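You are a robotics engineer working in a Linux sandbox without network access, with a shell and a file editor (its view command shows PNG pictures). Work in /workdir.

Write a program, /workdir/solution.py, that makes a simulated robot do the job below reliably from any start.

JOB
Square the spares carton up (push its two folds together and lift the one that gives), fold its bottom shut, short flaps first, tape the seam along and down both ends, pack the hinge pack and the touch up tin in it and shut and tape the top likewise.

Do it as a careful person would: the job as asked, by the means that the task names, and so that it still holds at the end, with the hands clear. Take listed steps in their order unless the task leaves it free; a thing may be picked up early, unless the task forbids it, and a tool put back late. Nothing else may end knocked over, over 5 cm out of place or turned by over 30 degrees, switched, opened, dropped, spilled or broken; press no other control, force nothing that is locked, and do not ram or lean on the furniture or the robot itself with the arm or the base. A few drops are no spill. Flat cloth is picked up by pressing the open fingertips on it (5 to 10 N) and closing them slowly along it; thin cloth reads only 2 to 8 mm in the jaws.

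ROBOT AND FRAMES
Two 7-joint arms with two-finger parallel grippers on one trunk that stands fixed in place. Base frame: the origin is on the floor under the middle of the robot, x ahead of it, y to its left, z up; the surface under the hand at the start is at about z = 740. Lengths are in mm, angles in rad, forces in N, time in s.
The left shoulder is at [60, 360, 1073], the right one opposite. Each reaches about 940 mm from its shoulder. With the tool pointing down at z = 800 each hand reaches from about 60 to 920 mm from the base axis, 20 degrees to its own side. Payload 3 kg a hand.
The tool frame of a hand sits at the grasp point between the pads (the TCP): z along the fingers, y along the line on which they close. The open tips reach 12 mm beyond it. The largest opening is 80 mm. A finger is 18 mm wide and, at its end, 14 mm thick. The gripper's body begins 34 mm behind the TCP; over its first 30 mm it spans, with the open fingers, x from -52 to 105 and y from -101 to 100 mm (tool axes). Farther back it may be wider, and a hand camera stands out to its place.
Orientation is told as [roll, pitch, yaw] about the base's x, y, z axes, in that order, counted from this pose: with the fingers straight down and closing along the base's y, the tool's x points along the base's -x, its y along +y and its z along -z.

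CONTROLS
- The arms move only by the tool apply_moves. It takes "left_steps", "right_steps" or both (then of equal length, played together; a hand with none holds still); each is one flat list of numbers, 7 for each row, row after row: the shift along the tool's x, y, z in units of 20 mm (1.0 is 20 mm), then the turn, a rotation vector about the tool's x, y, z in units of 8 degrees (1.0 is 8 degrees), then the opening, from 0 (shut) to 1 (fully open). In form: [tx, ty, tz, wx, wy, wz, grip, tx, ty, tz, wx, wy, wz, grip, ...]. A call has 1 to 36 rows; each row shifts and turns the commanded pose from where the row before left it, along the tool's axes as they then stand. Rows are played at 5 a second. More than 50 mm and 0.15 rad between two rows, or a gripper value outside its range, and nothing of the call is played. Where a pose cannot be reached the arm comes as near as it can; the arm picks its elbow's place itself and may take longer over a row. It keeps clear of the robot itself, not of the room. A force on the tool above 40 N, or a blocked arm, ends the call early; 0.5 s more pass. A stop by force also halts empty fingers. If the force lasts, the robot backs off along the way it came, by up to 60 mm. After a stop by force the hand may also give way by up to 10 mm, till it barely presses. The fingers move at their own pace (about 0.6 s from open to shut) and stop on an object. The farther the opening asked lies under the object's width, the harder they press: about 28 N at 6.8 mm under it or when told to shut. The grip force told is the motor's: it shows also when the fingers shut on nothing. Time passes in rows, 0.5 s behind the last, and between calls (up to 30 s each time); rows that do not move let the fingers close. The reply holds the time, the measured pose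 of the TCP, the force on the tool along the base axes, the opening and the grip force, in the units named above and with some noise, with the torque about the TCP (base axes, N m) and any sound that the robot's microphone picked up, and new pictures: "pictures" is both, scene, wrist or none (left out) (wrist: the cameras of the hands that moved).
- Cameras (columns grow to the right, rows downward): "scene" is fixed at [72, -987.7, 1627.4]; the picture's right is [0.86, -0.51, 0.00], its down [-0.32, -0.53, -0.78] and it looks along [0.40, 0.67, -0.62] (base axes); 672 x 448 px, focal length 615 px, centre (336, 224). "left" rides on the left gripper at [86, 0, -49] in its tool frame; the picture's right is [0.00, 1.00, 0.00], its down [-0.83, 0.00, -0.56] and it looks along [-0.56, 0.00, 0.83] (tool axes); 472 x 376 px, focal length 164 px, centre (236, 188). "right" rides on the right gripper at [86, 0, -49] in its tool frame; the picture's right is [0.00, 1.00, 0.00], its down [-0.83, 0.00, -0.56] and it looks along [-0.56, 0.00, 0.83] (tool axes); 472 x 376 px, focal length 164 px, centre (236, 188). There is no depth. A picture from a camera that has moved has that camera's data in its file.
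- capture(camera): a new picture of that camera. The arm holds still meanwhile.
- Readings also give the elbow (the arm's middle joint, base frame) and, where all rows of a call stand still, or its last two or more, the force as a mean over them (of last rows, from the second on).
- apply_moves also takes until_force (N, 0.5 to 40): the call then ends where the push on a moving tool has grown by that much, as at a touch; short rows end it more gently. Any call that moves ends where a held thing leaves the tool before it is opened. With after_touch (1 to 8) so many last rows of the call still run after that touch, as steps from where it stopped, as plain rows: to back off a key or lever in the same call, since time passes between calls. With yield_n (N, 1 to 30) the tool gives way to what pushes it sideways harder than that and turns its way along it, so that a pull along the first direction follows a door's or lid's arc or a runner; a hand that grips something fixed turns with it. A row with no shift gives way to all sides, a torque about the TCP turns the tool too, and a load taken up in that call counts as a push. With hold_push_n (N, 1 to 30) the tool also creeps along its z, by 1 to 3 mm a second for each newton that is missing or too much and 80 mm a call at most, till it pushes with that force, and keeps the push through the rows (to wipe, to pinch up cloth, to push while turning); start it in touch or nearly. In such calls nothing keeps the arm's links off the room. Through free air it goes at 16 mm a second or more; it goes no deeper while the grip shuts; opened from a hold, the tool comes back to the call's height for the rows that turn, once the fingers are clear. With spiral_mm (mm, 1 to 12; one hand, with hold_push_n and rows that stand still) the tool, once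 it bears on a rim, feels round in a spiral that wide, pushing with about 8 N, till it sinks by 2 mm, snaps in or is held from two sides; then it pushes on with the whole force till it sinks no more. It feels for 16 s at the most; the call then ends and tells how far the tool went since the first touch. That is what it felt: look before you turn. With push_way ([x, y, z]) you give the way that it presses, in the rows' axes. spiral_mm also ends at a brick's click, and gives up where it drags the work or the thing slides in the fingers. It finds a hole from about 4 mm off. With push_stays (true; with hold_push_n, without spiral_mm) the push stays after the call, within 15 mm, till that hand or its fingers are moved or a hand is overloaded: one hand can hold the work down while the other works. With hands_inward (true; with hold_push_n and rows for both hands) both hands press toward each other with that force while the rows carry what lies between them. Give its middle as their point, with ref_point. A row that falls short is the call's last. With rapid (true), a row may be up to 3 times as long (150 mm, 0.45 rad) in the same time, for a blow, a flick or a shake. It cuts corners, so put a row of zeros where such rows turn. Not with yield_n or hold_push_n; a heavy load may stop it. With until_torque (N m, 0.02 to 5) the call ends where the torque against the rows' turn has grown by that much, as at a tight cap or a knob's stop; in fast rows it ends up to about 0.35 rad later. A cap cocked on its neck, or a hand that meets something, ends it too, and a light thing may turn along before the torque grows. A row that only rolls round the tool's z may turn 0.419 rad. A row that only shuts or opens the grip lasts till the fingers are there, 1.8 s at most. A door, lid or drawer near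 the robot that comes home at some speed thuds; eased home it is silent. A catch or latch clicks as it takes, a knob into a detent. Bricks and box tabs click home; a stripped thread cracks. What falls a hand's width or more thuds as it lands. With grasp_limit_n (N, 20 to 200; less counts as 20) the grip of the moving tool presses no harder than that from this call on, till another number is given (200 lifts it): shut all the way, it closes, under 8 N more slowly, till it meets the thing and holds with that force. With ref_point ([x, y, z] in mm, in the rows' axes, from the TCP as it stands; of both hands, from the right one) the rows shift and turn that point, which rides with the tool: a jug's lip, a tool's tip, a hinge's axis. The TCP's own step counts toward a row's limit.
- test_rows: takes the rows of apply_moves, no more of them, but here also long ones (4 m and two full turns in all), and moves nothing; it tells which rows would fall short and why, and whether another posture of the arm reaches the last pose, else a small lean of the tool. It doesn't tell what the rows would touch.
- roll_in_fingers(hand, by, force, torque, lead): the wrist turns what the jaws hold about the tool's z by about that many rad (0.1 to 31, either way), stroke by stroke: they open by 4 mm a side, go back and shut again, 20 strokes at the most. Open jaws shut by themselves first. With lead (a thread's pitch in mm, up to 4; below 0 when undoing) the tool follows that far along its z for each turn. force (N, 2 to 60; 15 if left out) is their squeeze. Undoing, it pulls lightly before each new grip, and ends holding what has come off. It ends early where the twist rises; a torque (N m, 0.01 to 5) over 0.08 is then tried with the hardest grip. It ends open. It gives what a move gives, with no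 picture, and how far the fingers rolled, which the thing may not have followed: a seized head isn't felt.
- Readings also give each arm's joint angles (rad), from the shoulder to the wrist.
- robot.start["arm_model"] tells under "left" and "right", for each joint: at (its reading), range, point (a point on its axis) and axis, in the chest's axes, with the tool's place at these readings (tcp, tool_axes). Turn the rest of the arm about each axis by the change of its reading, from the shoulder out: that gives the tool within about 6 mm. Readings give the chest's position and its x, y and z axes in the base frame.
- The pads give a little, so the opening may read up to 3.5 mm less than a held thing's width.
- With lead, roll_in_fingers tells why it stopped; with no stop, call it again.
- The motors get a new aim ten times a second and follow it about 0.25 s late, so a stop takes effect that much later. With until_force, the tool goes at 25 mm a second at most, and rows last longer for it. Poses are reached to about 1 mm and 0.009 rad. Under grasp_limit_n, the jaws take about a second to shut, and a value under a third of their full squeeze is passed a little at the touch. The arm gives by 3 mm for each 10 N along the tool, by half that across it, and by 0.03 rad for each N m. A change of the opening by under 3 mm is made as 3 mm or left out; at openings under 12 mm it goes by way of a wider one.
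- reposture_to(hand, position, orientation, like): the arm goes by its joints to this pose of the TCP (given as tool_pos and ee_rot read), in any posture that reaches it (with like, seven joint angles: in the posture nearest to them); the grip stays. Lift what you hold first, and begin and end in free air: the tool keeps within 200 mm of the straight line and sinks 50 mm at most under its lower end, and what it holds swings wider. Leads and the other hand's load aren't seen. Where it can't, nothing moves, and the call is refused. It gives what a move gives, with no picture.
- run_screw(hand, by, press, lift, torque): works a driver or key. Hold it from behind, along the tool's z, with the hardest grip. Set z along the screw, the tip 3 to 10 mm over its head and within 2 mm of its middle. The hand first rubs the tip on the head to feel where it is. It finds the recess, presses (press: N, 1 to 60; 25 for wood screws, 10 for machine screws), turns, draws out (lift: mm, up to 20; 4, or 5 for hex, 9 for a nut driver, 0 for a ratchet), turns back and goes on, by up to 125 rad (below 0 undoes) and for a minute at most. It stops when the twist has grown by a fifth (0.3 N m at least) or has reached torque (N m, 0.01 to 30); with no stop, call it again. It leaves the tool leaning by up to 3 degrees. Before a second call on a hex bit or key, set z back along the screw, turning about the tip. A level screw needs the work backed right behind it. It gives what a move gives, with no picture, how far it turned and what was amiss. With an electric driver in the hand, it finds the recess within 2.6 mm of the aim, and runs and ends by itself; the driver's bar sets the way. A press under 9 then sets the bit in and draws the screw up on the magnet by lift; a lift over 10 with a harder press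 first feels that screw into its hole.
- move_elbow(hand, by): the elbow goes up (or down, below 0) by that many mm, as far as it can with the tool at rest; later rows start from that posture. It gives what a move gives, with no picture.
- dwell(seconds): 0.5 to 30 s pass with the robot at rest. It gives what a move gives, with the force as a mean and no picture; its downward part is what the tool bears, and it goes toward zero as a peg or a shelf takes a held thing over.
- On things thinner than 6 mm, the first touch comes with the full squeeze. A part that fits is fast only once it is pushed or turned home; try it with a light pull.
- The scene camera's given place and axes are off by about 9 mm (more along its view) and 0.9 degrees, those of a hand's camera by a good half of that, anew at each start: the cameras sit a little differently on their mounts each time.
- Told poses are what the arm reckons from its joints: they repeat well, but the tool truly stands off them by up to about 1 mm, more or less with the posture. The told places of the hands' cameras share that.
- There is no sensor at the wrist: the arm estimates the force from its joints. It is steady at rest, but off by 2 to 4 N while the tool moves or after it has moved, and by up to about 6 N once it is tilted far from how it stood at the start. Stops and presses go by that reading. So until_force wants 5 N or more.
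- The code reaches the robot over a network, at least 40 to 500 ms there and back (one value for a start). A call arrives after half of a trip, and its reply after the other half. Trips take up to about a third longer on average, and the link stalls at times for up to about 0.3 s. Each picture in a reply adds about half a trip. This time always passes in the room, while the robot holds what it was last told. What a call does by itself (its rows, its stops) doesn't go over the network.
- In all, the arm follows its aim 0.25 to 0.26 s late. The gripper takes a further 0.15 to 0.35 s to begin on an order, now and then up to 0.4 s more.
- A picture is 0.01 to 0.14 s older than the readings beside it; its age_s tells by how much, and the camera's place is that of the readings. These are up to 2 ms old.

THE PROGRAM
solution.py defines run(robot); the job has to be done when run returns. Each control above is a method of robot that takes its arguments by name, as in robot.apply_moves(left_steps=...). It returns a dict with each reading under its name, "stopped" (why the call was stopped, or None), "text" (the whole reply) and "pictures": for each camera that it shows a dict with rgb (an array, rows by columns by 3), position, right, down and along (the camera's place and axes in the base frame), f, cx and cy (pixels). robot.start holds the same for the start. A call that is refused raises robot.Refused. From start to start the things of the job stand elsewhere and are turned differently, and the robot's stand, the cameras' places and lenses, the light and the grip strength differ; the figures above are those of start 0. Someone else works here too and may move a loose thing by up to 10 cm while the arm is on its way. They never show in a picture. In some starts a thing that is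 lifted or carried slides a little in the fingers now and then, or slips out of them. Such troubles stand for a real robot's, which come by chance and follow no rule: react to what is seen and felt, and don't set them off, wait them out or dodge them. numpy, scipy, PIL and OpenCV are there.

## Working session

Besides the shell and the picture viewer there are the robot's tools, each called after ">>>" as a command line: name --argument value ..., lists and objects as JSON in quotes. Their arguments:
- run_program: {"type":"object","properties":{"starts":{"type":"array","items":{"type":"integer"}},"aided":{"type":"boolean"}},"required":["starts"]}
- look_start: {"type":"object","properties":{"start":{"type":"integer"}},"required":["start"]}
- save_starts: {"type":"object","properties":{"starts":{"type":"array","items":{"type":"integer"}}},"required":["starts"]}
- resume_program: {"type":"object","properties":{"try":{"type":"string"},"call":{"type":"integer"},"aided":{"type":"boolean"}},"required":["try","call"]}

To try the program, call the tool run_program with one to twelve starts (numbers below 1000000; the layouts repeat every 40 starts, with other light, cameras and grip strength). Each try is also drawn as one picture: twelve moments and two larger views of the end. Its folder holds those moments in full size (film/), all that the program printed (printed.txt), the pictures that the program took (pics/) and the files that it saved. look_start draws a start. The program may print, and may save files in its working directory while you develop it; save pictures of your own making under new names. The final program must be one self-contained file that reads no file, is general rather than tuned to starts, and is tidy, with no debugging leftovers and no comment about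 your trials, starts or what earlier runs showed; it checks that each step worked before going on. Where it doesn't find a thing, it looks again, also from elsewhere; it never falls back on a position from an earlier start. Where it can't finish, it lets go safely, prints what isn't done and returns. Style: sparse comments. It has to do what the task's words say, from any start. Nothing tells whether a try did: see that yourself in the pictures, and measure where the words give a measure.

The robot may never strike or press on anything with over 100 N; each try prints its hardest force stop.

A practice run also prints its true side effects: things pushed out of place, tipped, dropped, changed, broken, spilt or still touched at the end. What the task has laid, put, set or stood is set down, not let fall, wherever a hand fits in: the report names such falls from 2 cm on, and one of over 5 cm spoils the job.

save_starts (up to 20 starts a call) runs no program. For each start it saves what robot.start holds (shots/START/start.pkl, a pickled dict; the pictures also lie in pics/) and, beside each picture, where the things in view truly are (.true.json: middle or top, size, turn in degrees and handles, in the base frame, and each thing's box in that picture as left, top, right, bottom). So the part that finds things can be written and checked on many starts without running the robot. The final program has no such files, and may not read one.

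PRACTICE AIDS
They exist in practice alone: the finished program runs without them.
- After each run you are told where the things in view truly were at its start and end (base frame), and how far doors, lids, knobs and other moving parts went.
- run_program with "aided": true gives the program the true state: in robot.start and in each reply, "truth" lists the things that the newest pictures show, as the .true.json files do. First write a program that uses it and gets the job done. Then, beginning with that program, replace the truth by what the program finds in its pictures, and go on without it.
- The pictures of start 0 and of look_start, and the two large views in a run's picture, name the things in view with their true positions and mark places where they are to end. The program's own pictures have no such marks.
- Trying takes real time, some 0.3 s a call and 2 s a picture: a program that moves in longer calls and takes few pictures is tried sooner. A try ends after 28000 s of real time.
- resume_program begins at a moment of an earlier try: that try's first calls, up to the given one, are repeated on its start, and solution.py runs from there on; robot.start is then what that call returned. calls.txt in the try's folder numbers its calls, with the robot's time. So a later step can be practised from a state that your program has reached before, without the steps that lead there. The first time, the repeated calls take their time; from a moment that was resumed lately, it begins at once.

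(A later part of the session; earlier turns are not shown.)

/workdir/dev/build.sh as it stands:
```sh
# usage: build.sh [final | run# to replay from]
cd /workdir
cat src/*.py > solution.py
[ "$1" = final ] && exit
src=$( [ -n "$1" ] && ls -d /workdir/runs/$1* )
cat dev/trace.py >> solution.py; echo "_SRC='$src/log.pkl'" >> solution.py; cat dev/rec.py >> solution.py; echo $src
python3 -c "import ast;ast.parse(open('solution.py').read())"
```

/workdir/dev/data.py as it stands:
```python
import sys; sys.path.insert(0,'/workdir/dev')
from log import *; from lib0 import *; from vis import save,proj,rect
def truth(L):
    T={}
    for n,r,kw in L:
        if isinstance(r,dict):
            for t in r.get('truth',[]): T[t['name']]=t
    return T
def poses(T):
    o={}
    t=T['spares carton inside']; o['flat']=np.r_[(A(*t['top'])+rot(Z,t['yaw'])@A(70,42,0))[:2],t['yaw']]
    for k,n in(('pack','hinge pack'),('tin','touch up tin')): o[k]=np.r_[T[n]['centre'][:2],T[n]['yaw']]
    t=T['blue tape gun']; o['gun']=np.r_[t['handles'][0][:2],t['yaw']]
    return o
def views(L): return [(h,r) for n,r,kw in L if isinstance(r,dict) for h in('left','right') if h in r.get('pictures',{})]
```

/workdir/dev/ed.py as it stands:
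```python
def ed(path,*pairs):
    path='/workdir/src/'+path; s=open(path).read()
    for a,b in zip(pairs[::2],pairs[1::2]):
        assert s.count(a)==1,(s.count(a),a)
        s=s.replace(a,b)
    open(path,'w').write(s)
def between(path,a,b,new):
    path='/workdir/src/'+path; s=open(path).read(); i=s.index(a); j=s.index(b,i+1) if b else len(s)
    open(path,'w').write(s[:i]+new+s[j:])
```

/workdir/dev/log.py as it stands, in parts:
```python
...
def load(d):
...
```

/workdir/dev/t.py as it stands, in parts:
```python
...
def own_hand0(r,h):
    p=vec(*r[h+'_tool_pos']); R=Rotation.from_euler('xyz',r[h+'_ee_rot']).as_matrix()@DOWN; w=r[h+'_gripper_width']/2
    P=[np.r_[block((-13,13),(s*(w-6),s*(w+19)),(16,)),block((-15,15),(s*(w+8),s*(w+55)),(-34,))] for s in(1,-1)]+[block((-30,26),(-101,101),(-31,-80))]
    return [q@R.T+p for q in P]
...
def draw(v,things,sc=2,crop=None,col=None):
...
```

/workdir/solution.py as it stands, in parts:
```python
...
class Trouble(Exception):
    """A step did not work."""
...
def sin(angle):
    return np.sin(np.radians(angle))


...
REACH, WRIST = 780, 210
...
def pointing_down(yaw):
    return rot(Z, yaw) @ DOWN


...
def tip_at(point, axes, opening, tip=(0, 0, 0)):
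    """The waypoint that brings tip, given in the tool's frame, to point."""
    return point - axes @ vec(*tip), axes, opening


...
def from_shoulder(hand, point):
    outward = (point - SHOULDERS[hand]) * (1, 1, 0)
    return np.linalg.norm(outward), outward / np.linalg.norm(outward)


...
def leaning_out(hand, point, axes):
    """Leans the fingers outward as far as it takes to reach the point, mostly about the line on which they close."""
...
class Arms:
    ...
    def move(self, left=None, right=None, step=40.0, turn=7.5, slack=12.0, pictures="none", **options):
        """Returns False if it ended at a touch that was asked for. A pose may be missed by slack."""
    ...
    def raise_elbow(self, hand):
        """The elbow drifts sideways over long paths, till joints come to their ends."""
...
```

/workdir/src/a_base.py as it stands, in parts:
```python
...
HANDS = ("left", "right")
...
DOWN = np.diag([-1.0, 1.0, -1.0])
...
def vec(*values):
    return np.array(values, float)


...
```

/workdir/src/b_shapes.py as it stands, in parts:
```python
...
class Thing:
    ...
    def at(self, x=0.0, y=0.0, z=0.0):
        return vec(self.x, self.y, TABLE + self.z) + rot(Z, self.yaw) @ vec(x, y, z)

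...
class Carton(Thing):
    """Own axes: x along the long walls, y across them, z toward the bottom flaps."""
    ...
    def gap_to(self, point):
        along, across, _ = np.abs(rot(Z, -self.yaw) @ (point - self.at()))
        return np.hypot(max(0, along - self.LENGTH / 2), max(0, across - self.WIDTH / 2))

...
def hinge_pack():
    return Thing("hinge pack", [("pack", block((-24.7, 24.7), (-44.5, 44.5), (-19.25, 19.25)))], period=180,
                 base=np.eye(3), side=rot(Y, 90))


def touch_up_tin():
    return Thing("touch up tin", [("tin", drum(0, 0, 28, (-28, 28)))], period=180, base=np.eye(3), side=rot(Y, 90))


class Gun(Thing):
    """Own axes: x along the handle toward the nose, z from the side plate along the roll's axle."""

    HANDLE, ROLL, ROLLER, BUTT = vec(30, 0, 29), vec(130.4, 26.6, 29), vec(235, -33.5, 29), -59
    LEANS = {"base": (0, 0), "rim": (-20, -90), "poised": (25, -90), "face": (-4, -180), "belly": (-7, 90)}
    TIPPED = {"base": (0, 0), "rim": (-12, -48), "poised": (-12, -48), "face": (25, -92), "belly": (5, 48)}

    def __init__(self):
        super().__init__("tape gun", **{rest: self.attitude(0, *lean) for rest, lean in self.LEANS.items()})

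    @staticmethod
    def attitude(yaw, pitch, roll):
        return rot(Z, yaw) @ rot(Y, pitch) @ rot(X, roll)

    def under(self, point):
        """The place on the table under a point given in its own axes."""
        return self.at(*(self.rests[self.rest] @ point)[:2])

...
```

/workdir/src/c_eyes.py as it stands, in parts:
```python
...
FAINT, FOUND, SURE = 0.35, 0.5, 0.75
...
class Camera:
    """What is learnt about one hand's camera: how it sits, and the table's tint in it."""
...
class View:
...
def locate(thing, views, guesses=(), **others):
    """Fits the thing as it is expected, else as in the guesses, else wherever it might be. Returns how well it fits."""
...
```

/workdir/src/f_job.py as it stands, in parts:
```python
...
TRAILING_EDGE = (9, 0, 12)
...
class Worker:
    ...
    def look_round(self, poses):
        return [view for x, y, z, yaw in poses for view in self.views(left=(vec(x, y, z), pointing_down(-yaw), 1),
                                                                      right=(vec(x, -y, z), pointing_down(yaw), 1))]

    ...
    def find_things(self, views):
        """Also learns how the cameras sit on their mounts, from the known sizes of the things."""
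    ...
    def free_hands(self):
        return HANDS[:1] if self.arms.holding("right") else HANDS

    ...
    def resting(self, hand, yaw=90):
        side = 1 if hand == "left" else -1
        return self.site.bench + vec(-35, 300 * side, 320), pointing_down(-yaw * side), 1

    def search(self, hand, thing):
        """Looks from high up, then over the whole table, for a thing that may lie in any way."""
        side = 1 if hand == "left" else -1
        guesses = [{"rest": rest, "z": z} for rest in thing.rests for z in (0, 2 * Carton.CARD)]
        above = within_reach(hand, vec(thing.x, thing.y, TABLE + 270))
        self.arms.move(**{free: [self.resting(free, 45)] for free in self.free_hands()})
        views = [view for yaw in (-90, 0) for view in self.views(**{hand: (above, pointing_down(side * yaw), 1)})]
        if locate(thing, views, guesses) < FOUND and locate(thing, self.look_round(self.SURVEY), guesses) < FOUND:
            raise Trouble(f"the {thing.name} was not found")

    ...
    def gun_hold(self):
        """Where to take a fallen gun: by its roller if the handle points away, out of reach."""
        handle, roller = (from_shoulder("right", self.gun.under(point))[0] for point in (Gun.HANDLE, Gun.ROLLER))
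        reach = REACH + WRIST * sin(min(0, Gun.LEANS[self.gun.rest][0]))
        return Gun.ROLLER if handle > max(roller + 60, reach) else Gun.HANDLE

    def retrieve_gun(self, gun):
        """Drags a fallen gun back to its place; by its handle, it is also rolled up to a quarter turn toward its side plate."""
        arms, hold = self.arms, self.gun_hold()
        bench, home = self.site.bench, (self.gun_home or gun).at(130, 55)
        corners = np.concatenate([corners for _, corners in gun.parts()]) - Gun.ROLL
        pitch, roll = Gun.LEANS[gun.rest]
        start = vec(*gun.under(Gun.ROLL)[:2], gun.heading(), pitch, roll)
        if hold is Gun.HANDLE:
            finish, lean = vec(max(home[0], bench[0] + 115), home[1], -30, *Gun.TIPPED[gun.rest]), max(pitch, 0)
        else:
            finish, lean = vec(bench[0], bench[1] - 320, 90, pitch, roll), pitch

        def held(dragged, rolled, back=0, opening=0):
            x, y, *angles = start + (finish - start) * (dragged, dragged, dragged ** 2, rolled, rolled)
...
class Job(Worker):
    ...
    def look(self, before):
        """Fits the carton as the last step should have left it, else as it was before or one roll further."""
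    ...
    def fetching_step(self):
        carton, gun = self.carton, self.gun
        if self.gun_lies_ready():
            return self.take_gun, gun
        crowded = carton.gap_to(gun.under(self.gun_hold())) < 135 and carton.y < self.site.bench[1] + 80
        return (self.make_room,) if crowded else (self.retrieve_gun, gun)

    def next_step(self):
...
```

```bash
cd /workdir && cp keep/v068.py solution.py; for s in 196 187; do grep -E "^#" runs/074_start$s/out.txt | grep -E "take_gun|draw_tape|lay:|feel_len|gun_has|back_off" | head -34 | sed -E 's/ [a-z]+=-?[0-9]+//g; s/L\[[^]]*\] F\[[^]]*\]//' | cut -c1-130; echo; done
```

```text
#73 take_gun:859 t192 R[560 -330 1060] F[0 -0 2] 
#76 take_gun:864 t200 R[630 -368 768] F[-1 1 1] 
#77 take_gun:866 t202 R[630 -368 768] F[-1 0 1] w22.0 in[61 0 -1] p-0 d-0 
#78 take_gun:873 t204 R[660 -326 842] F[-0 1 0] w0.0 stopped in row 10 (right hand): the held thing left the tool; the commanded p
#79 back_off:590 t209  R[664 -368 1039] F[-0 1 -0] 
#84 take_gun:859 t233 R[560 -330 1060] F[1 1 1] 
#87 take_gun:864 t242 R[633 -346 768] F[0 0 1] 
#88 take_gun:866 t244 R[633 -346 768] F[0 0 1] w22.0 in[60 -0 -1] p0 d-0 
#89 take_gun:873 t248 R[681 -298 864] F[1 -1 -3] w22.0 in[60 0 -1] p-0 d0 
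#90 take_gun:874 t250 R[595 -299 894] F[-1 -1 -3] w22.0 in[61 0 -1] p-1 d-0 
#92 draw_tape:1184 t255  in[60 -0 -1] p-0 d-1 
#93 draw_tape:1185 t258  in[60 0 -1] p-0 d-1 
#94 draw_tape:1186 t260  w48.8 in[60 0 -1] p-0 d-1 
#95 draw_tape:1188 t265  w48.8 R[793 -23 1115] F[0 0 -2] w22.0 in[60 1 -1] p-0 d-1 
#96 gun_has_slid:878 t266  w48.8 R[792 -22 1115] F[-0 0 -2] w22.0 in[59 1 -1] p-0 d-1 
#97 draw_tape:1192 t267  w48.8 R[785 -21 1029] F[0 1 -3] w22.0 in[60 0 -1] p-0 d-1 
#98 lay:1159 t268  w48.8 R[765 -23 1031] F[5 0 -3] w22.0 in[59 1 -1] p1 d-0 heard: rip
#99 lay:1159 t270  w48.8 R[765 -23 1048] F[6 0 -2] w22.4 in[59 2 -1] p1 d-1 heard: rip
#100 lay:1159 t271  w48.8 R[765 -23 1067] F[6 0 -3] w22.4 in[59 3 -1] p2 d0 heard: rip
#101 draw_tape:1194 t272  w48.8 R[772 -22 1066] F[0 -0 -3] w22.0 in[58 1 -1] p1 d-0 
#102 draw_tape:1195 t275  w48.8 R[704 -22 1113] F[1 1 -2] w22.0 in[59 1 -1] p0 d-1 
#103 feel_length:1173 t276  w48.8 R[704 -22 1108] F[0 1 -3] w22.0 in[59 1 -1] p0 d-0 
#104 feel_length:1173 t277  w48.8 R[704 -22 1104] F[0 0 -3] w22.0 in[58 1 -1] p0 d0 
#105 feel_length:1173 t278  w48.8 R[703 -22 1099] F[0 0 -3] w22.0 in[59 0 -1] p0 d0 
#106 feel_length:1173 t279  w48.8 R[704 -22 1099] F[0 -1 6] w22.0 in[58 1 -1] p-0 d-0 heard: rip
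#107 lay:1159 t280  w48.8 R[704 -22 1099] F[0 -1 3] w22.0 in[58 0 -1] p-0 d-0 
#108 lay:1159 t281  w48.8 R[690 -21 1099] F[1 1 4] w22.0 in[58 1 -1] p0 d-0 heard: rip
#109 lay:1159 t282  R[673 -21 1099] F[1 0 4] w22.0 in[58 0 -2] p-0 d-0 heard: rip
#110 lay:1159 t284  w48.8 R[657 -21 1099] F[-0 0 4] w22.0 in[58 1 -1] p0 d-0 heard: rip
#111 lay:1159 t285  w48.8 R[640 -22 1099] F[2 1 4] w22.0 in[58 0 -1] p-0 d-0 heard: rip
#112 draw_tape:1198 t286  w48.8 R[640 -22 1104] F[1 1 -4] w22.0 in[59 1 -1] p0 d-0 
#113 draw_tape:1199 t288  in[59 0 -1] p-0 d-0 
#114 draw_tape:1200 t292  in[58 -0 -1] p-0 d-0 
#115 draw_tape:1201 t295  in[58 1 -1] p0 d-0 

#90 take_gun:859 t259 R[561 -335 1061] F[-1 -1 0] 
#93 take_gun:864 t269 R[662 -442 769] F[-0 0 -1] 
#94 take_gun:866 t271 R[662 -442 769] F[0 1 1] w22.0 in[59 -0 -0] p-0 d-0 
#95 take_gun:873 t274 R[686 -413 832] F[-1 1 0] w0.0 stopped in row 8 (right hand): the held thing left the tool; the commanded po
#96 back_off:590 t279  R[691 -447 1040] F[1 1 0] 
#101 take_gun:859 t304 R[561 -336 1060] F[-1 -0 1] 
#104 take_gun:864 t314 R[673 -353 768] F[-1 0 -1] 
#105 take_gun:866 t316 R[673 -353 768] F[-0 -0 -1] w22.0 in[60 -0 -1] p0 d-0 
#106 take_gun:873 t320 R[657 -436 864] F[1 2 -4] w22.0 in[60 0 -0] p0 d-1 
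#107 take_gun:874 t322 R[595 -436 894] F[1 0 -4] w22.0 in[60 -1 -0] p-0 d-1 
#109 draw_tape:1184 t328  in[60 0 -0] p0 d-1 
#110 draw_tape:1185 t331  in[60 -1 -0] p-0 d-1 
#111 draw_tape:1186 t334  w49.3 in[60 -1 -0] p-0 d-1 
#112 draw_tape:1188 t339  R[794 -28 1114] F[2 0 -4] w22.0 in[60 0 -1] p0 d-0 
#113 gun_has_slid:878 t341  w49.0 R[793 -28 1113] F[2 1 -5] w22.0 in[59 0 -1] p0 d-0 
#114 draw_tape:1192 t342  R[786 -28 1030] F[1 1 -4] w22.0 in[59 0 -0] p-0 d-0 
#115 lay:1159 t344  w49.0 R[766 -29 1030] F[8 1 -5] w22.3 in[60 1 -1] p1 d-0 heard: rip
#116 lay:1159 t346  w49.0 R[766 -29 1047] F[6 0 -5] w22.7 in[59 3 -1] p2 d-0 heard: rip
#117 lay:1159 t348  R[766 -29 1066] F[7 2 -5] w22.7 in[60 4 -0] p3 d-1 heard: rip
#118 draw_tape:1194 t349  R[773 -27 1065] F[3 1 -4] w22.0 in[58 1 -1] p1 d-0 
#119 draw_tape:1195 t352  w49.0 R[704 -28 1112] F[2 -0 -4] w22.0 in[58 1 -1] p-0 d-0 
#120 feel_length:1173 t354  R[705 -27 1107] F[2 0 -4] w22.0 in[59 1 -0] p0 d-1 
#121 feel_length:1173 t355  w49.0 R[705 -28 1102] F[2 0 -4] w22.0 in[59 1 -0] p0 d-1 
#122 feel_length:1173 t357  R[704 -28 1099] F[1 0 -4] w22.0 in[58 1 -1] p0 d-1 heard: rip
#123 feel_length:1173 t358  w49.0 R[704 -28 1098] F[1 -1 7] w22.0 in[59 0 -1] p0 d-1 
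#124 lay:1159 t359  R[704 -28 1098] F[1 -1 3] w22.0 in[59 0 -1] p-0 d-1 
#125 lay:1159 t361  R[690 -28 1098] F[2 0 6] w22.0 in[59 -0 -1] p-1 d-0 heard: rip
#126 lay:1159 t363  R[673 -27 1098] F[3 0 4] w22.0 in[59 0 -1] p-1 d-0 heard: rip
#127 lay:1159 t364  R[657 -27 1098] F[2 0 5] w22.0 in[59 0 -1] p-0 d-0 heard: rip
#128 lay:1159 t366  R[640 -28 1098] F[1 1 2] w22.0 in[59 0 -1] p-0 d-0 heard: rip
#129 draw_tape:1198 t367  R[640 -27 1102] F[1 1 -6] w22.0 in[58 0 -0] p0 d-1 
#130 draw_tape:1199 t370  in[59 1 -0] p0 d-1 
#131 draw_tape:1200 t374  in[58 1 -0] p0 d-1 
#132 draw_tape:1201 t377  in[58 0 -1] p-1 d-1 
```

```bash
cd /workdir && cp -r src keep/src068; sed -n '/^class Thing/,/^def hinge_pack/p' src/b_shapes.py; sed -n '/^def locate/,$p' src/c_eyes.py; sed -n '/def likely_places/,/^def /p' src/c_eyes.py; grep -n "FOUND" src/c_eyes.py | head -3; cat dev/rec.py | head -50; ls runs | grep -E "^06[456]"
```

```text
class Thing:
    """Convex parts with a colour each, and the figures that place them on the table."""

    def __init__(self, name, parts=(), period=360, **rests):
        self.name, self.own_parts, self.period = name, parts, period
        self.rests = rests or {"base": np.eye(3)}
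        self.rest = next(iter(self.rests))
        self.x = self.y = self.z = self.yaw = 0.0

    def at(self, x=0.0, y=0.0, z=0.0):
        return vec(self.x, self.y, TABLE + self.z) + rot(Z, self.yaw) @ vec(x, y, z)

    def parts(self):
        return self.own_parts

    def shape(self):
        parts = [(colour, corners @ self.rests[self.rest].T) for colour, corners in self.parts()]
        lowest = min(corners[:, 2].min() for _, corners in parts)
        return [(colour, corners - lowest * Z) for colour, corners in parts]

    def size(self):
        return np.ptp(np.concatenate([corners for _, corners in self.shape()]), axis=0)

    def solids(self):
        turn, origin = rot(Z, self.yaw), self.at()
        return [(colour, corners @ turn.T + origin) for colour, corners in self.shape()]


class Carton(Thing):
    """Own axes: x along the long walls, y across them, z toward the bottom flaps."""

    LENGTH, WIDTH, CARD, FLAP = 200.0, 140.0, 3.5, 70.0
    SHORT_HINGE, LONG_HINGE = 44.0, 48.0
    FLAT, SQUARED = 18, 55

    def __init__(self):
        super().__init__("spares carton", period=180, side=rot(X, 90), top=np.eye(3), end=rot(Y, 90), bottom=rot(Y, 180))
        self.corner = 2.0
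        self.bottom_short = self.bottom_long = self.top_short = self.top_long = 0.0
        self.long_skew = 0.0
        self.creased = self.taped = ()

    def parts(self):
        along = vec(self.LENGTH / 2, 0, 0)
        across = self.WIDTH / 2 * vec(cos(self.corner), sin(self.corner), 0)
        panels = []
        for middle, half, skew in ((-across, along, 1), (along, across, 0), (across, -along, -1), (-along, -across, 0)):
            size = np.linalg.norm(half)
            axes = np.array([half / size, np.cross(half / size, Z), Z])
            hinge = self.LONG_HINGE if skew else self.SHORT_HINGE
            folds = (self.bottom_long, self.top_long) if skew else (self.bottom_short, self.top_short)
            panels.append(middle + block((-size, size), (0, self.CARD), (-hinge, hinge)) @ axes)
            flap = block((3 - size, size - 3), (-self.CARD / 2, self.CARD / 2), (0, self.FLAP))
            for end, fold in zip((1, -1), folds):
                fold += skew * self.long_skew * (end * self.rests[self.rest][2, 2] > 0.5)
                folded = flap @ rot(X, fold).T + vec(0, self.CARD / 2, hinge)
                panels.append(middle + folded * vec(1, 1, end) @ axes)
        return [("card", panel) for panel in panels]

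    def middle(self):
        return self.at(z=-min((corners @ self.rests[self.rest][2]).min() for _, corners in self.parts()))

    def gap_to(self, point):
        along, across, _ = np.abs(rot(Z, -self.yaw) @ (point - self.at()))
        return np.hypot(max(0, along - self.LENGTH / 2), max(0, across - self.WIDTH / 2))

    def holds(self, thing):
        return self.rest == "bottom" and self.gap_to(thing.at()) == 0


def hinge_pack():
def locate(thing, views, guesses=(), **others):
    """Fits the thing as it is expected, else as in the guesses, else wherever it might be. Returns how well it fits."""
    before, results = dict(vars(thing)), []

    def elsewhere():
        for guess in ({}, *guesses):
            vars(thing).update({**before, **guess})
            yield from [{**guess, **place} for place in Plan(views).likely_places(thing)]

    for trials in ([{}], guesses, elsewhere()):
        for trial in trials:
            vars(thing).update({**before, **trial})
            results.append((fit([thing], pose_figures(thing, **others), views)[0], dict(vars(thing))))
        quality, found = max(results, key=lambda result: result[0])
        if quality >= SURE:
            break
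    vars(thing).update(found if quality >= FOUND else before)
    return quality


def learn_tint(camera, views):
    spots = block(np.arange(480, 900, 8), np.arange(-500, 500, 8), [TABLE])
    tints = []
    for view in views:
        pixels = view.project(spots)
        tints.append(sample(np.dstack(chroma(view.rgb)), pixels)[sample(view.clear, pixels) > 0.99])
    tints = np.concatenate(tints)
    camera.tint = np.median(tints[tints[:, 0] < np.median(tints[:, 0])], axis=0)
    for _ in range(3):
        camera.tint = np.median(tints[np.linalg.norm(tints - camera.tint, axis=1) < 0.08], axis=0)


def slots_show(carton, views):
    """How dark the flat carton is where the slots between its upper flaps should be."""
    spots = np.array([[carton.at(-30 + aside, end * out, 11) for aside in (-14, -2, 0, 2, 14)]
                      for end in (1, -1) for out in range(56, 110, 6)])
    total = 0.0
    for view in views:
        pixels = view.project(spots)
        light = sample(view.rgb, pixels).sum(2) + 1
        dip = 1 - light[:, 1:4].min(1) / light[:, [0, 4]].min(1)
        total += dip @ (sample(view.clear * view.colours["card"], pixels)[:, [0, 4]].min(1))
    return total


    def likely_places(self, thing, count=4):
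        parts = [part for part in thing.shape() if part[0]]
        if len({colour for colour, _ in parts}) == 1:
            parts = [(parts[0][0], np.concatenate([corners for _, corners in parts]))]
        yaws = np.arange(0, thing.period, 7.5)
        scores = np.zeros((len(yaws),) + self.POINTS.shape[:2])
        for colour, corners in parts:
            height = 0.9 * corners[:, 2].max()
            own = self.share(colour, height)
            around = self.share("table", height) - own
            for score, yaw in zip(scores, yaws):
                foot = self.stamp([corners], yaw)
                rim = cv2.dilate(foot, np.ones((9, 9))) - foot
                score += cv2.filter2D(own, -1, foot / foot.sum()) + cv2.filter2D(around, -1, rim / rim.sum()) / 2
        scores[:, np.min([self.distance(view.place) for view in self.views], axis=0) > 350] = -1
        for turned in itertools.islice(itertools.cycle((25, 360)), 2 * count):
            turn, row, column = np.unravel_index(np.argmax(scores), scores.shape)
            place = self.POINTS[row, column]
            yield {"x": place[0], "y": place[1], "yaw": thing.yaw + wrap(yaws[turn] - thing.yaw, thing.period)}
            alike = np.abs(wrap(yaws - yaws[turn], thing.period)) < turned
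            scores[alike[:, None, None] & (self.distance(place) < 40)] = -1


def pose_figures(thing, **others):
3:FAINT, FOUND, SURE = 0.35, 0.5, 0.75
251:    vars(thing).update(found if quality >= FOUND else before)

class _Rec:
    """Development only: logs replies, and replays them up to the moment of a resume."""
    def __init__(s,robot,src):
        import pickle,zlib
        s._r=robot; s.Refused=robot.Refused; s._q=[]; s.start=robot.start; s._f=open('log.pkl','wb')
        if robot.start['clock']>0 and src!='/log.pkl':
            L=[]
            with open(src,'rb') as f:
                while True:
                    try: L.append(pickle.load(f))
                    except EOFError: break
            k=min((abs(e[1].get('clock',-9)-robot.start['clock']),i) for i,e in enumerate(L) if isinstance(e[1],dict))
            print('REPLAY',k,len(L))
            s.start=L[0][1]; s._q=L[1:k[1]+1]
        pickle.dump(('start',s.start,{}),s._f)
    def __getattr__(s,name):
        import pickle
        def f(**kw):
            if s._q:
                n,r,kw0=s._q.pop(0)
                assert n==name,(n,name)
                kw=kw0
                if not s._q: print('REPLAY DONE')
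            else:
                try: r=getattr(s._r,name)(**kw)
                except s.Refused as e: r=str(e)
            pickle.dump((name,r,kw),s._f); s._f.flush()
            if isinstance(r,str): raise s.Refused(r)
            return r
        return f
_run=run
def run(robot):
    import sys,traceback
    out=sys.stdout; sys.stdout=open('out.txt','w',buffering=1)
    try: _run(_Rec(robot,_SRC))
    except Exception: traceback.print_exc(file=sys.stdout); print('CRASH',file=out)
    finally: sys.stdout=out
064_start101
064_start103
064_start104
064_start110
064_start115
064_start118
064_start119
064_start120
064_start130
064_start135
064_start137
064_start139
065_start10
065_start15
065_start21
065_start23
065_start3
065_start30
065_start32
065_start40
066_start10
066_start12
066_start21
066_start23
066_start28
066_start32
066_start40
066_start7
```

```bash
cd /workdir && cat > dev/fallen.py <<'E'
# state of an untraced run, rebuilt from its pictures: python3 dev/fallen.py RUN -> /workdir/v/RUN.pkl
exec(open('/workdir/dev/t.py').read())
import json,os
def pview(f,cams):
    j=json.load(open(f[:-3]+'json')); j['rgb']=cv2.imread(f)[...,::-1]; h=f.split('_')[-1][:-4]
    A=np.array([j['right'],j['down'],j['along']]); B=np.array([[0,1,0],[-.829,0,-.559],[-.559,0,.829]]); R=Rotation.from_matrix(A.T@B).as_matrix(); p=j['position']-R@vec(86,0,-49)
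    r={h+'_tool_pos':p,h+'_ee_rot':Rotation.from_matrix(R@DOWN).as_euler('xyz'),h+'_gripper_width':80}
    return View(cams[h],j,own_hand0(r,h))
def pics(run): return [f for f in sorted(glob.glob(f'/workdir/runs/{run}/pics/*.png')) if 'scene' not in f and '/000_' not in f]
if __name__=='__main__':
  for run in sys.argv[1:]:
    j=Job.__new__(Job); j.cameras={h:Camera() for h in HANDS}; j.carton,j.pack,j.tin,j.gun=Carton(),hinge_pack(),touch_up_tin(),Gun()
    j.find_things([pview(f,j.cameras) for f in pics(run)[:10]])
    pickle.dump(dict(cams={h:vars(c) for h,c in j.cameras.items()},bench=j.site.bench,gun=(j.gun.x,j.gun.y,j.gun.yaw)),open(f'/workdir/v/{run}.pkl','wb')); print(run,j.site.bench,j.gun.at(),j.gun.yaw)
E
for r in 070_start187 071_start196 064_start101; do python3 dev/fallen.py $r & done; wait
cat > /tmp/f1.py <<'E'
__name__='x'
exec(open('/workdir/dev/fallen.py').read())
run='070_start187'; S=pickle.load(open(f'/workdir/v/{run}.pkl','rb')); cams={h:Camera() for h in HANDS}
for h in HANDS: vars(cams[h]).update(S['cams'][h])
V=[pview(f,cams) for f in pics(run) if f.split('/')[-1][:3] in('138','139')]
res=[]
for lean in [*Gun.LEANS.values()]+[(p,r) for p in(0,15,30) for r in(-25,-45,-65)]:
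    g=Gun(); g.rest='base' if lean[1]>-70 and lean[1]<=0 else 'rim'; g.rests[g.rest]=Gun.attitude(0,*lean); g.x,g.y=790,-30; FOUND=0
    q=locate(g,V); print(lean,'%.2f'%q,g.under(Gun.ROLL),round(g.yaw)); res.append((q,g))
g=max(res,key=lambda r:r[0])[1]
cv2.imwrite('/workdir/v/p.png',np.hstack([draw(v,[g],1) for v in V])[...,::-1])
E
python3 /tmp/f1.py; grep -h "Stopped\|packed" runs/066*/out.txt | cut -c1-80
```

```text
071_start196 [595.   -30.49 740.  ] [ 570.43 -378.51  740.  ] 10.174189926929115
070_start187 [595. -35. 740.] [ 603.23 -449.95  740.  ] 6.991271433206812
064_start101 [595.    20.39 740.  ] [ 552.86 -328.16  740.  ] 10.41260813790781
(0, 0) 0.18 [ 820.23 -114.28  740.  ] 159
(-20, -90) 0.30 [ 824.71 -120.71  740.  ] 171
(25, -90) 0.33 [ 811.7  -117.89  740.  ] 157
(-4, -180) 0.16 [ 835.2  -122.88  740.  ] 179
(-7, 90) 0.23 [ 941.32 -102.43  740.  ] 154
(0, -25) 0.18 [ 819.45 -105.05  740.  ] 154
(0, -45) 0.16 [ 799.89 -131.94  740.  ] 165
(0, -65) 0.31 [ 810.66 -105.93  740.  ] 158
(15, -25) 0.12 [ 801.25 -138.53  740.  ] 160
(15, -45) 0.09 [ 804.84 -137.07  740.  ] 163
(15, -65) 0.29 [ 809.76 -104.44  740.  ] 150
(30, -25) 0.20 [ 806.28 -109.21  740.  ] 140
(30, -45) 0.17 [ 797.85 -134.26  740.  ] 154
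(30, -65) 0.19 [ 805.19 -104.16  740.  ] 139
Stopped, as the step 'retrieve gun' does not work. Still to do: shut and tape th
Stopped, as TEST OVER. Still to do: pack the hinge pack, pack the touch up tin, 
Stopped, as the tape gun was not found. Still to do: shut and tape the bottom, p
Stopped, as the step 'retrieve gun' does not work. Still to do: shut and tape th
Stopped, as the carton was not found. Still to do: shut and tape the bottom, pac
Stopped, as TEST OVER. Still to do: pack the hinge pack, pack the touch up tin, 
Stopped, as TEST OVER. Still to do: pack the hinge pack, pack the touch up tin, 
Stopped, as the step 'retrieve gun' does not work. Still to do: shut and tape th
```

View /workdir/v/p.png

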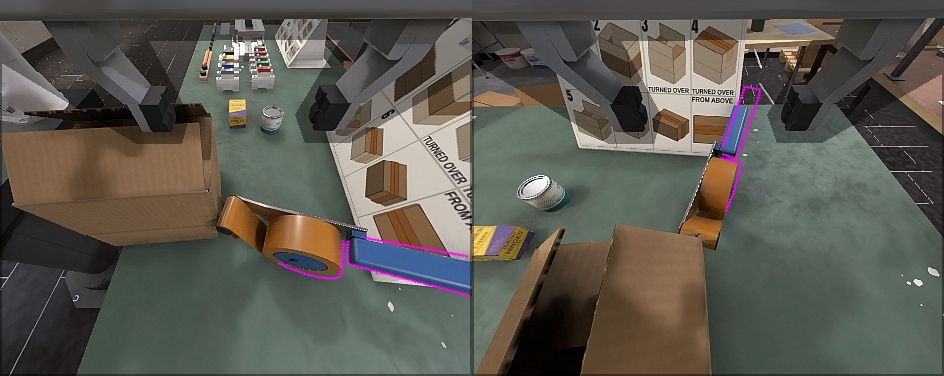

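```bash
cd /workdir && sed -n '/^def fit/,/^class Plan/p' src/c_eyes.py; sed -n '/^def pose_figures/,/^def locate/p' src/c_eyes.py; grep -n "rests" src/*.py | cut -c1-150; for d in runs/066*; do echo $d $(grep -h "Stopped" $d/out.txt | cut -c10-45) $(grep -m1 -n "search" $d/out.txt | cut -c1-12) $(grep -A3 -m1 "search" $d/out.txt | grep SEE | cut -c1-60); done
```

```text
def fit(things, figures, views, reaches=(14, 8, 4, 2, 2)):
    """Adjusts figures, as (owner, name, spread), till the outlines of things lie on those seen.

    Returns, for each thing, the share of its outline that was found in place.
    """
    def corners():
        return [np.concatenate([c for _, c in thing.solids()]) for thing in things]

    def misfit(points):
        return np.concatenate([((view.project(points[k][i]) * (1 - s) + view.project(points[k][j]) * s - found)
                                * normal).sum(1) for k, view, i, j, s, normal, found in matches])

    def assign(values):
        for (owner, name, _), value in zip(figures, values):
            setattr(owner, name, float(value))

    prior = values = vec(*[getattr(owner, name) for owner, name, _ in figures])
    stiffness = np.diag([1 / spread ** 2 for _, _, spread in figures])
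    for reach in reaches:
        matches, plain, labels, points = [], [], [], corners()
        for k, thing in enumerate(things):
            solids = thing.solids()
            for view in views:
                i, j, s, normal, colour = view.outline(solids)
                if len(i):
                    pixels = view.project(points[k][i]) * (1 - s) + view.project(points[k][j]) * s
                    offset, plainness = view.edges(pixels, normal, colour, reach)
                    matches.append((k, view, i, j, s, normal, pixels + offset[:, None] * normal))
                    plain.extend(plainness)
                    labels.extend(colour)
        if not matches:
            return [0.0] * len(things)
        error, slopes = misfit(points), []
        for step, (owner, _, _) in zip(0.1 * np.eye(len(values)), figures):
            assign(values + step)
            slopes.append((misfit(corners() if owner in things else points) - error) / 0.1)
        slopes, plain, labels = map(np.array, (slopes, plain, labels))
        change, rest = np.zeros(len(values)), error
        for scale in (reach, reach / 2, reach / 3, reach / 3):
            weighted = slopes * plain / (1 + (rest / scale) ** 2) ** 2
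            change = -np.linalg.solve(weighted @ slopes.T + stiffness, weighted @ error + stiffness @ (values - prior))
            rest = error + change @ slopes
        values = values + change
        assign(values)
    good = (np.abs(rest) < 1.5) & (plain > 0.3)
    return [min(good[labels == colour].sum() / (5 + (labels == colour).sum()) for colour, _ in thing.shape() if colour)
            for thing in things]


class Plan:
def pose_figures(thing, **others):
    return [(thing, name, spread) for name, spread in {"x": 50, "y": 50, "yaw": 20, **others}.items()]


def locate(thing, views, guesses=(), **others):
src/b_shapes.py:6:    def __init__(self, name, parts=(), period=360, **rests):
src/b_shapes.py:8:        self.rests = rests or {"base": np.eye(3)}
src/b_shapes.py:9:        self.rest = next(iter(self.rests))
src/b_shapes.py:19:        parts = [(colour, corners @ self.rests[self.rest].T) for colour, corners in self.parts()]
src/b_shapes.py:57:                fold += skew * self.long_skew * (end * self.rests[self.rest][2, 2] > 0.5)
src/b_shapes.py:63:        return self.at(z=-min((corners @ self.rests[self.rest][2]).min() for _, corners in self.parts()))
src/b_shapes.py:98:        return self.at(*(self.rests[self.rest] @ point)[:2])
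src/f_job.py:83:        guesses = [{"rest": rest, "z": z} for rest in thing.rests for z in (0, 2 * Carton.CARD)]
src/f_job.py:622:        rolled = [{"rest": rest} for last, rest in itertools.pairwise(carton.rests) if last == before["rest"]]
runs/066_start10 as the step 'retrieve gun' does not 42:#30 searc SEE hinge pack q0.81 [645.4 261.9 -90.2] {} err [-0.6 0.
runs/066_start12 as TEST OVER. Still to do: pack the 140:#104 sea SEE tape gun q0.89 [820.1 -95.8 195.4] {} err [ 1.1 -0.8
runs/066_start21 as the tape gun was not found. Still 142:#106 sea SEE tape gun q0.85 [ 852.3 -232.2 157.6] {} err [-0.7 0
runs/066_start23 as the step 'retrieve gun' does not 131:#98 sear SEE tape gun q0.85 [ 992.9 -105.9 113.7] {}
runs/066_start28 as the carton was not found. Still t
runs/066_start32 as TEST OVER. Still to do: pack the 130:#97 sear SEE tape gun q0.69 [ 798.8 17.2 -121.1] {} err [-0.2 0
runs/066_start40 as TEST OVER. Still to do: pack the
runs/066_start7 as the step 'retrieve gun' does not 141:#105 sea SEE tape gun q0.91 [ 930.6 -125.7 91.8] {} err [-0.4 1
```

```bash
cd /workdir && python3 - <<'E'
exec(open('dev/ed.py').read())
ed('b_shapes.py',
'''    def __init__(self, name, parts=(), period=360, **rests):''','''    PROPPED = {}

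    def __init__(self, name, parts=(), period=360, **rests):''',
'''    def shape(self):
        parts = [(colour, corners @ self.rests[self.rest].T)''','''    def tilt(self):
        return self.rests[self.rest]

    def shape(self):
        parts = [(colour, corners @ self.tilt().T)''',
'(end * self.rests[self.rest][2, 2] > 0.5)','(end * self.tilt()[2, 2] > 0.5)',
'(corners @ self.rests[self.rest][2]).min()','(corners @ self.tilt()[2]).min()',
'''"belly": (5, 48)}
''','''"belly": (5, 48)}
    PROPPED = {"pitch": 10, "roll": 10}
''',
'''        super().__init__("tape gun", **{rest: self.attitude(0, *lean) for rest, lean in self.LEANS.items()})
''','''        super().__init__("tape gun", **self.LEANS)
        self.pitch = self.roll = 0.0
''',
'''    def under(self, point):''','''    def lean(self):
        """Unless it lies on its side plate, it may be propped against something."""
        return self.LEANS[self.rest] + vec(self.pitch, self.roll) * (self.rest != "base")

    def tilt(self):
        return self.attitude(0, *self.lean())

    def under(self, point):''',
'self.at(*(self.rests[self.rest] @ point)[:2])','self.at(*(self.tilt() @ point)[:2])')
ed('f_job.py',
'''        guesses = [{"rest": rest, "z": z} for rest in thing.rests for z in (0, 2 * Carton.CARD)]
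''','''        free = dict.fromkeys(thing.PROPPED, 0)
        guesses = [{"rest": rest, "z": z, **free} for rest in thing.rests for z in (0, 2 * Carton.CARD)]
''',
'{free: [self.resting(free, 45)] for free in self.free_hands()}','{idle: [self.resting(idle, 45)] for idle in self.free_hands()}',
'''        if locate(thing, views, guesses) < FOUND and locate(thing, self.look_round(self.SURVEY), guesses) < FOUND:
''','''        if (locate(thing, views, guesses, **thing.PROPPED) < FOUND
                and locate(thing, self.look_round(self.SURVEY), guesses, **thing.PROPPED) < FOUND):
''',
'sin(min(0, Gun.LEANS[self.gun.rest][0]))','sin(min(0, self.gun.lean()[0]))',
'pitch, roll = Gun.LEANS[gun.rest]','pitch, roll = gun.lean()',
'''    def retrieve_gun(self, gun):''','''    def draw_gun_near(self, gun):
        """Presses on the roll of a gun that has fallen too far off to be gripped, and slides it into the open."""
        arms, roll = self.arms, gun.under(Gun.ROLL)
        outward = from_shoulder("right", roll)[1]
        spot = roll + (58 * Z - 30 * outward if gun.rest in ("base", "face") else 108 * Z)
        axes = leaning_out("right", spot, pointing_down(np.degrees(np.arcsin(outward[1]))))
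        shift = (self.site.bench + vec(120, -220, 0) - roll) * (1, 1, 0)
        arms.move(right=[self.resting("right", 45), *[tip_at(spot + up * Z, axes, 0.5, TRAILING_EDGE) for up in (150, 20)]])
        if arms.shift(right=-35 * Z, step=2, until_force=8):
            raise Trouble("the tape gun is not felt")
        arms.shift(right=-4 * Z, step=2)
        arms.shift(right=shift, step=8)
        arms.shift(right=200 * Z)
        gun.x, gun.y, _ = gun.at() + shift
        self.search("right", gun)

    def retrieve_gun(self, gun):''',
'''        crowded = carton.gap_to(gun.under(self.gun_hold())) < 135 and carton.y < self.site.bench[1] + 80
        return (self.make_room,) if crowded else (self.retrieve_gun, gun)
''','''        hold = gun.under(self.gun_hold())
        far_off = from_shoulder("right", hold)[0] > REACH + 10
        if (far_off or carton.gap_to(hold) < 135) and carton.y < self.site.bench[1] + 80:
            return self.make_room,
        return (self.draw_gun_near if far_off else self.retrieve_gun), gun
''')
E
cat > dev/hook_state.py <<'E'

# ---- development only: begin at a fallen gun (sh dev/build_state.sh RUN [end])
import types
def _survey(j):
    for h in HANDS: vars(j.cameras[h]).update(_ST['cams'][h])
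    j.site=types.SimpleNamespace(bench=_ST['bench'])
    j.gun.x,j.gun.y,j.gun.yaw=_ST['gun']; j.gun_home=copy.copy(j.gun); j.gun.x,j.gun.y=780,-30
    vars(j.carton).update(rest='top',x=_ST['bench'][0],y=_ST['bench'][1],yaw=0,corner=90,bottom_short=88,bottom_long=42,creased=('bottom',))
    if _END=='top':
        vars(j.carton).update(rest='bottom',bottom_short=90,bottom_long=90,top_short=88,top_long=42,creased=('bottom','top'),taped=('bottom',)); j.waiting=[]
    j.search('right',j.gun); print('GUN',j.gun.rest,j.gun.lean()); j.look(dict(vars(j.carton)))
    for h in HANDS: j.arms.raise_elbow(h)
Job.survey=_survey
_next=Job.next_step
def _ns(j):
    s=_next(j); print('STEP',s and s[0].__name__,j.gun.rest,j.gun.lean())
    if s and s[0]==j.lay_on_end: raise Trouble('TEST OVER')
    return s
Job.next_step=_ns
E
cat > dev/build_state.sh <<'E'
cd /workdir; sh dev/build.sh
python3 - $1 ${2:-bottom} >> solution.py <<'P'
import sys
print('_ST=_pk.loads(%r); _END=%r'%(open(f'/workdir/v/{sys.argv[1]}.pkl','rb').read(),sys.argv[2]))
P
cat dev/hook_state.py >> solution.py
E
for r in 066_start10 066_start21 066_start23 066_start7; do python3 dev/fallen.py $r & done; wait
N=1 python3 dev/mock.py; for r in 10 21 23 7; do echo $r $(grep -A2 -m1 "Could not tape" runs/066_start$r/out.txt | cut -c1-24); done; sh dev/build_state.sh 071_start196
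```

```text
066_start23 [630. -35. 740.] [ 653.37 -403.47  740.  ] -1.057069384186058
066_start7 [595. -35. 740.] [ 644.44 -540.39  740.  ] 36.21602691192195
066_start21 [595.    21.39 740.  ] [ 551.45 -326.99  740.  ] 10.330070460111157
066_start10 [630. -35. 740.] [ 641.28 -541.68  740.  ] 10.383480333783293
049_start15 289 {'views': 711, 'pick': 711, 'set_aside': 706, 'turn_seam_ahead': 712} The carton is packed, and shut and taped at both ends.
365 Stopped, as the step 'retrieve gun' does not work. Still to do: shut a
10 Could not tape: the hand #110 back_off:590 t301 L #111 search:780 t305 L[5
21 Could not tape: the hand #105 back_off:590 t272 L #106 search:780 t276 L[5
23 Could not tape: the hand #97 back_off:590 t288 L[ #98 search:780 t292 L[59
7 Could not tape: the hand #104 back_off:590 t281 L #105 search:780 t285 L[5
```

>>> resume_program --try "071_start196" --call 111 --aided true

```text
start 196: the program ran to its end; ended at 579 s after 121 calls; force stops 0; side effects: none; picture: runs/075_start196/film.png
truly, at the start (base frame, mm): spares carton middle [650.0, 40.0, 742.0], turned -90.0 degrees; hinge pack middle [604.0, 305.0, 760.0], turned -20.0 degrees; spares carton inside top [608.0, 40.0, 813.0], turned -90.0 degrees; touch up tin middle [780.0, 295.0, 769.0], turned -169.0 degrees; spares carton back bottom flap middle [566.0, -100.0, 751.0], turned to 0.0 degrees (shut 90.0, open 0.0); spares carton back wall middle [650.0, -100.0, 751.0], turned to 178.0 degrees (shut 90.0, open 0.0); spares carton back top flap middle [734.0, -100.0, 751.0], turned to 0.0 degrees (shut 90.0, open 0.0); spares carton front bottom flap middle [566.0, 40.0, 742.0], turned to 0.0 degrees (shut 90.0, open 0.0); spares carton left bottom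 flap middle [570.0, 70.0, 748.0], turned to 0.0 degrees (shut 90.0, open 0.0); circuit breaker middle [635.0, 525.0, 778.0], turned -90.0 degrees; spares carton left wall middle [650.0, 70.0, 748.0], turned to 2.0 degrees (shut 90.0, open 0.0); blue tape gun middle [659.0, -346.0, 769.0], turned 10.0 degrees; spares carton front top flap middle [734.0, 40.0, 742.0], turned to 0.0 degrees (shut 90.0, open 0.0); circuit breaker middle [635.0, 575.0, 778.0], turned -90.0 degrees; spares carton left top flap middle [730.0, 70.0, 748.0], turned to 0.0 degrees (shut 90.0, open 0.0); circuit breaker middle [765.0, 540.0, 778.0], turned -90.0 degrees
truly, at the end (base frame, mm): spares carton middle [578.0, -115.0, 859.0], turned 1.0 degrees; hinge pack middle [541.0, 341.0, 760.0], turned 0.0 degrees; spares carton inside top [578.0, -43.0, 901.0], turned 1.0 degrees; touch up tin middle [780.0, 295.0, 769.0], turned -169.0 degrees; spares carton front bottom flap middle [578.0, -79.0, 907.0], turned to 90.2 degrees (shut 90.0, open 0.0); spares carton back bottom flap middle [578.0, -7.0, 907.0], turned to 90.2 degrees (shut 90.0, open 0.0); spares carton left bottom flap middle [512.0, -44.0, 903.0], turned to 89.9 degrees (shut 90.0, open 0.0); spares carton right bottom flap middle [644.0, -42.0, 903.0], turned to 89.9 degrees (shut 90.0, open 0.0); spares carton back wall middle [577.0, 29.0, 859.0], turned to 90.3 degrees (shut 90.0, open 0.0); spares carton left wall middle [476.0, -44.0, 859.0], turned to 89.7 degrees (shut 90.0, open 0.0); spares carton front top flap middle [578.0, -114.0, 775.0], turned to 0.9 degrees (shut 90.0, open 0.0); spares carton back top flap middle [577.0, 29.0, 775.0], turned to -1.2 degrees (shut 90.0, open 0.0); spares carton left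 top flap middle [476.0, -44.0, 779.0], turned to 0.0 degrees (shut 90.0, open 0.0); blue tape gun middle [659.0, -346.0, 769.0], turned 10.0 degrees
truly, parts that move: spares carton back bottom flap turns from 90 (shut) to 0 (open) degrees: 0 at the start, 0 to 90.3 on the way, 90.2 at the end; spares carton back wall turns from 90 (shut) to 0 (open) degrees: 178 at the start, 90.2 to 178 on the way, 90.3 at the end; spares carton back top flap turns from 90 (shut) to 0 (open) degrees: 0 at the start, -3.8 to 0.1 on the way, -1.2 at the end; spares carton front bottom flap turns from 90 (shut) to 0 (open) degrees: 0 at the start, 0 to 90.3 on the way, 90.2 at the end; spares carton left bottom flap turns from 90 (shut) to 0 (open) degrees: 0 at the start, 0 to 90 on the way, 89.9 at the end; spares carton left wall turns from 90 (shut) to 0 (open) degrees: 2 at the start, 2 to 89.8 on the way, 89.7 at the end; spares carton front top flap turns from 90 (shut) to 0 (open) degrees: 0 at the start, 0 to 3.2 on the way, 0.9 at the end; spares carton left top flap turns from 90 (shut) to 0 (open) degrees: 0 at the start, 0 to 0 on the way, 0 at the end
```

```bash
cd /workdir && cat > dev/rs.sh <<'E'
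d=$(ls -d /workdir/runs/${1}* | tail -1); echo $d
grep -E "STEP|GUN|SEE tape|Could|Stopped|Error|draw_gun|retrieve_gun|tape was" $d/out.txt | sed -E 's/ [a-z]+=-?[0-9]+//g' | cut -c1-150
E
sh dev/rs.sh
```

```text
/workdir/runs/075_start196
   SEE tape gun q0.88 [886.8 -60.2 130.5] {'pitch': 0, 'roll': 0} err [ 0.8  0.8 -0.5]
GUN base [0. 0.]
STEP make_room base [0. 0.]
STEP draw_gun_near base [0. 0.]
#13 draw_gun_near:938 t315 R[763 11 831] F[0 0 2] 
#14 draw_gun_near:939 t318 R[763 11 807] F[-0 -0 2] stopped in row 16 (right hand): touch
#15 draw_gun_near:941 t319 R[764 11 806] F[-3 -1 8] 
#16 draw_gun_near:942 t327 R[697 -260 806] F[1 2 8] 
#17 draw_gun_near:943 t329 R[695 -262 1002] F[-1 -1 0] 
   SEE tape gun q0.89 [ 823.9 -326.9  132.4] {'pitch': 0, 'roll': 0} err [-0.1  0.1  0.4]
STEP retrieve_gun base [0. 0.]
#22 retrieve_gun:965 t344 R[804 -306 980] F[-0 0 2] 
#23 retrieve_gun:966 t352 R[804 -304 803] F[-0 -0 1] 
#24 retrieve_gun:966 t354 R[804 -305 769] F[0 -0 2] 
#25 retrieve_gun:968 t356 R[804 -305 769] F[0 -0 2] w22.0 in[30 -0 -0] p-0 d0 
#26 retrieve_gun:970 t364 R[611 -275 769] F[-0 -0 3] w22.0 in[29 0 -0] p-0 d-0 
#27 retrieve_gun:970 t366 R[611 -275 769] F[0 -0 3] w22.0 in[29 0 -0] p-0 d-0 
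#28 retrieve_gun:971 t368 R[610 -275 767] F[-0 -0 1] 
#29 retrieve_gun:972 t370 R[610 -274 827] F[0 -0 0] 
#30 retrieve_gun:973 t372 R[609 -275 1019] F[1 0 -0] 
   SEE tape gun q0.82 [ 584.8 -259.6  -29.6] {'pitch': 0, 'roll': 0} err [0.8 0.4 0.4]
STEP take_gun base [0. 0.]
   SEE tape gun q0.76 [ 584.7 -259.9  -29.6] {} err [0.7 0.1 0.4]
   SEE tape gun q0.50 [ 584.6 -259.6  -29.5] {} err [0.6 0.4 0.5]
STEP put_gun_back base [0. 0.]
   SEE tape gun q0.73 [ 571.  -378.4   10.2] {} err [1.  0.6 0.2]
STEP turn_seam_ahead base [0. 0.]
STEP take_gun base [0. 0.]
   SEE tape gun q0.67 [ 570.8 -378.3   10.2] {} err [0.8 0.7 0.2]
   SEE tape gun q0.61 [ 570.8 -378.2   10.3] {} err [0.8 0.8 0.3]
STEP tape base [0. 0.]
   SEE tape gun q0.71 [ 570.8 -378.8   10.2] {} err [0.8 0.2 0.2]
STEP lay_on_end base [0. 0.]
Stopped, as TEST OVER. Still to do: pack the hinge pack, pack the touch up tin, shut and tape the top.
```

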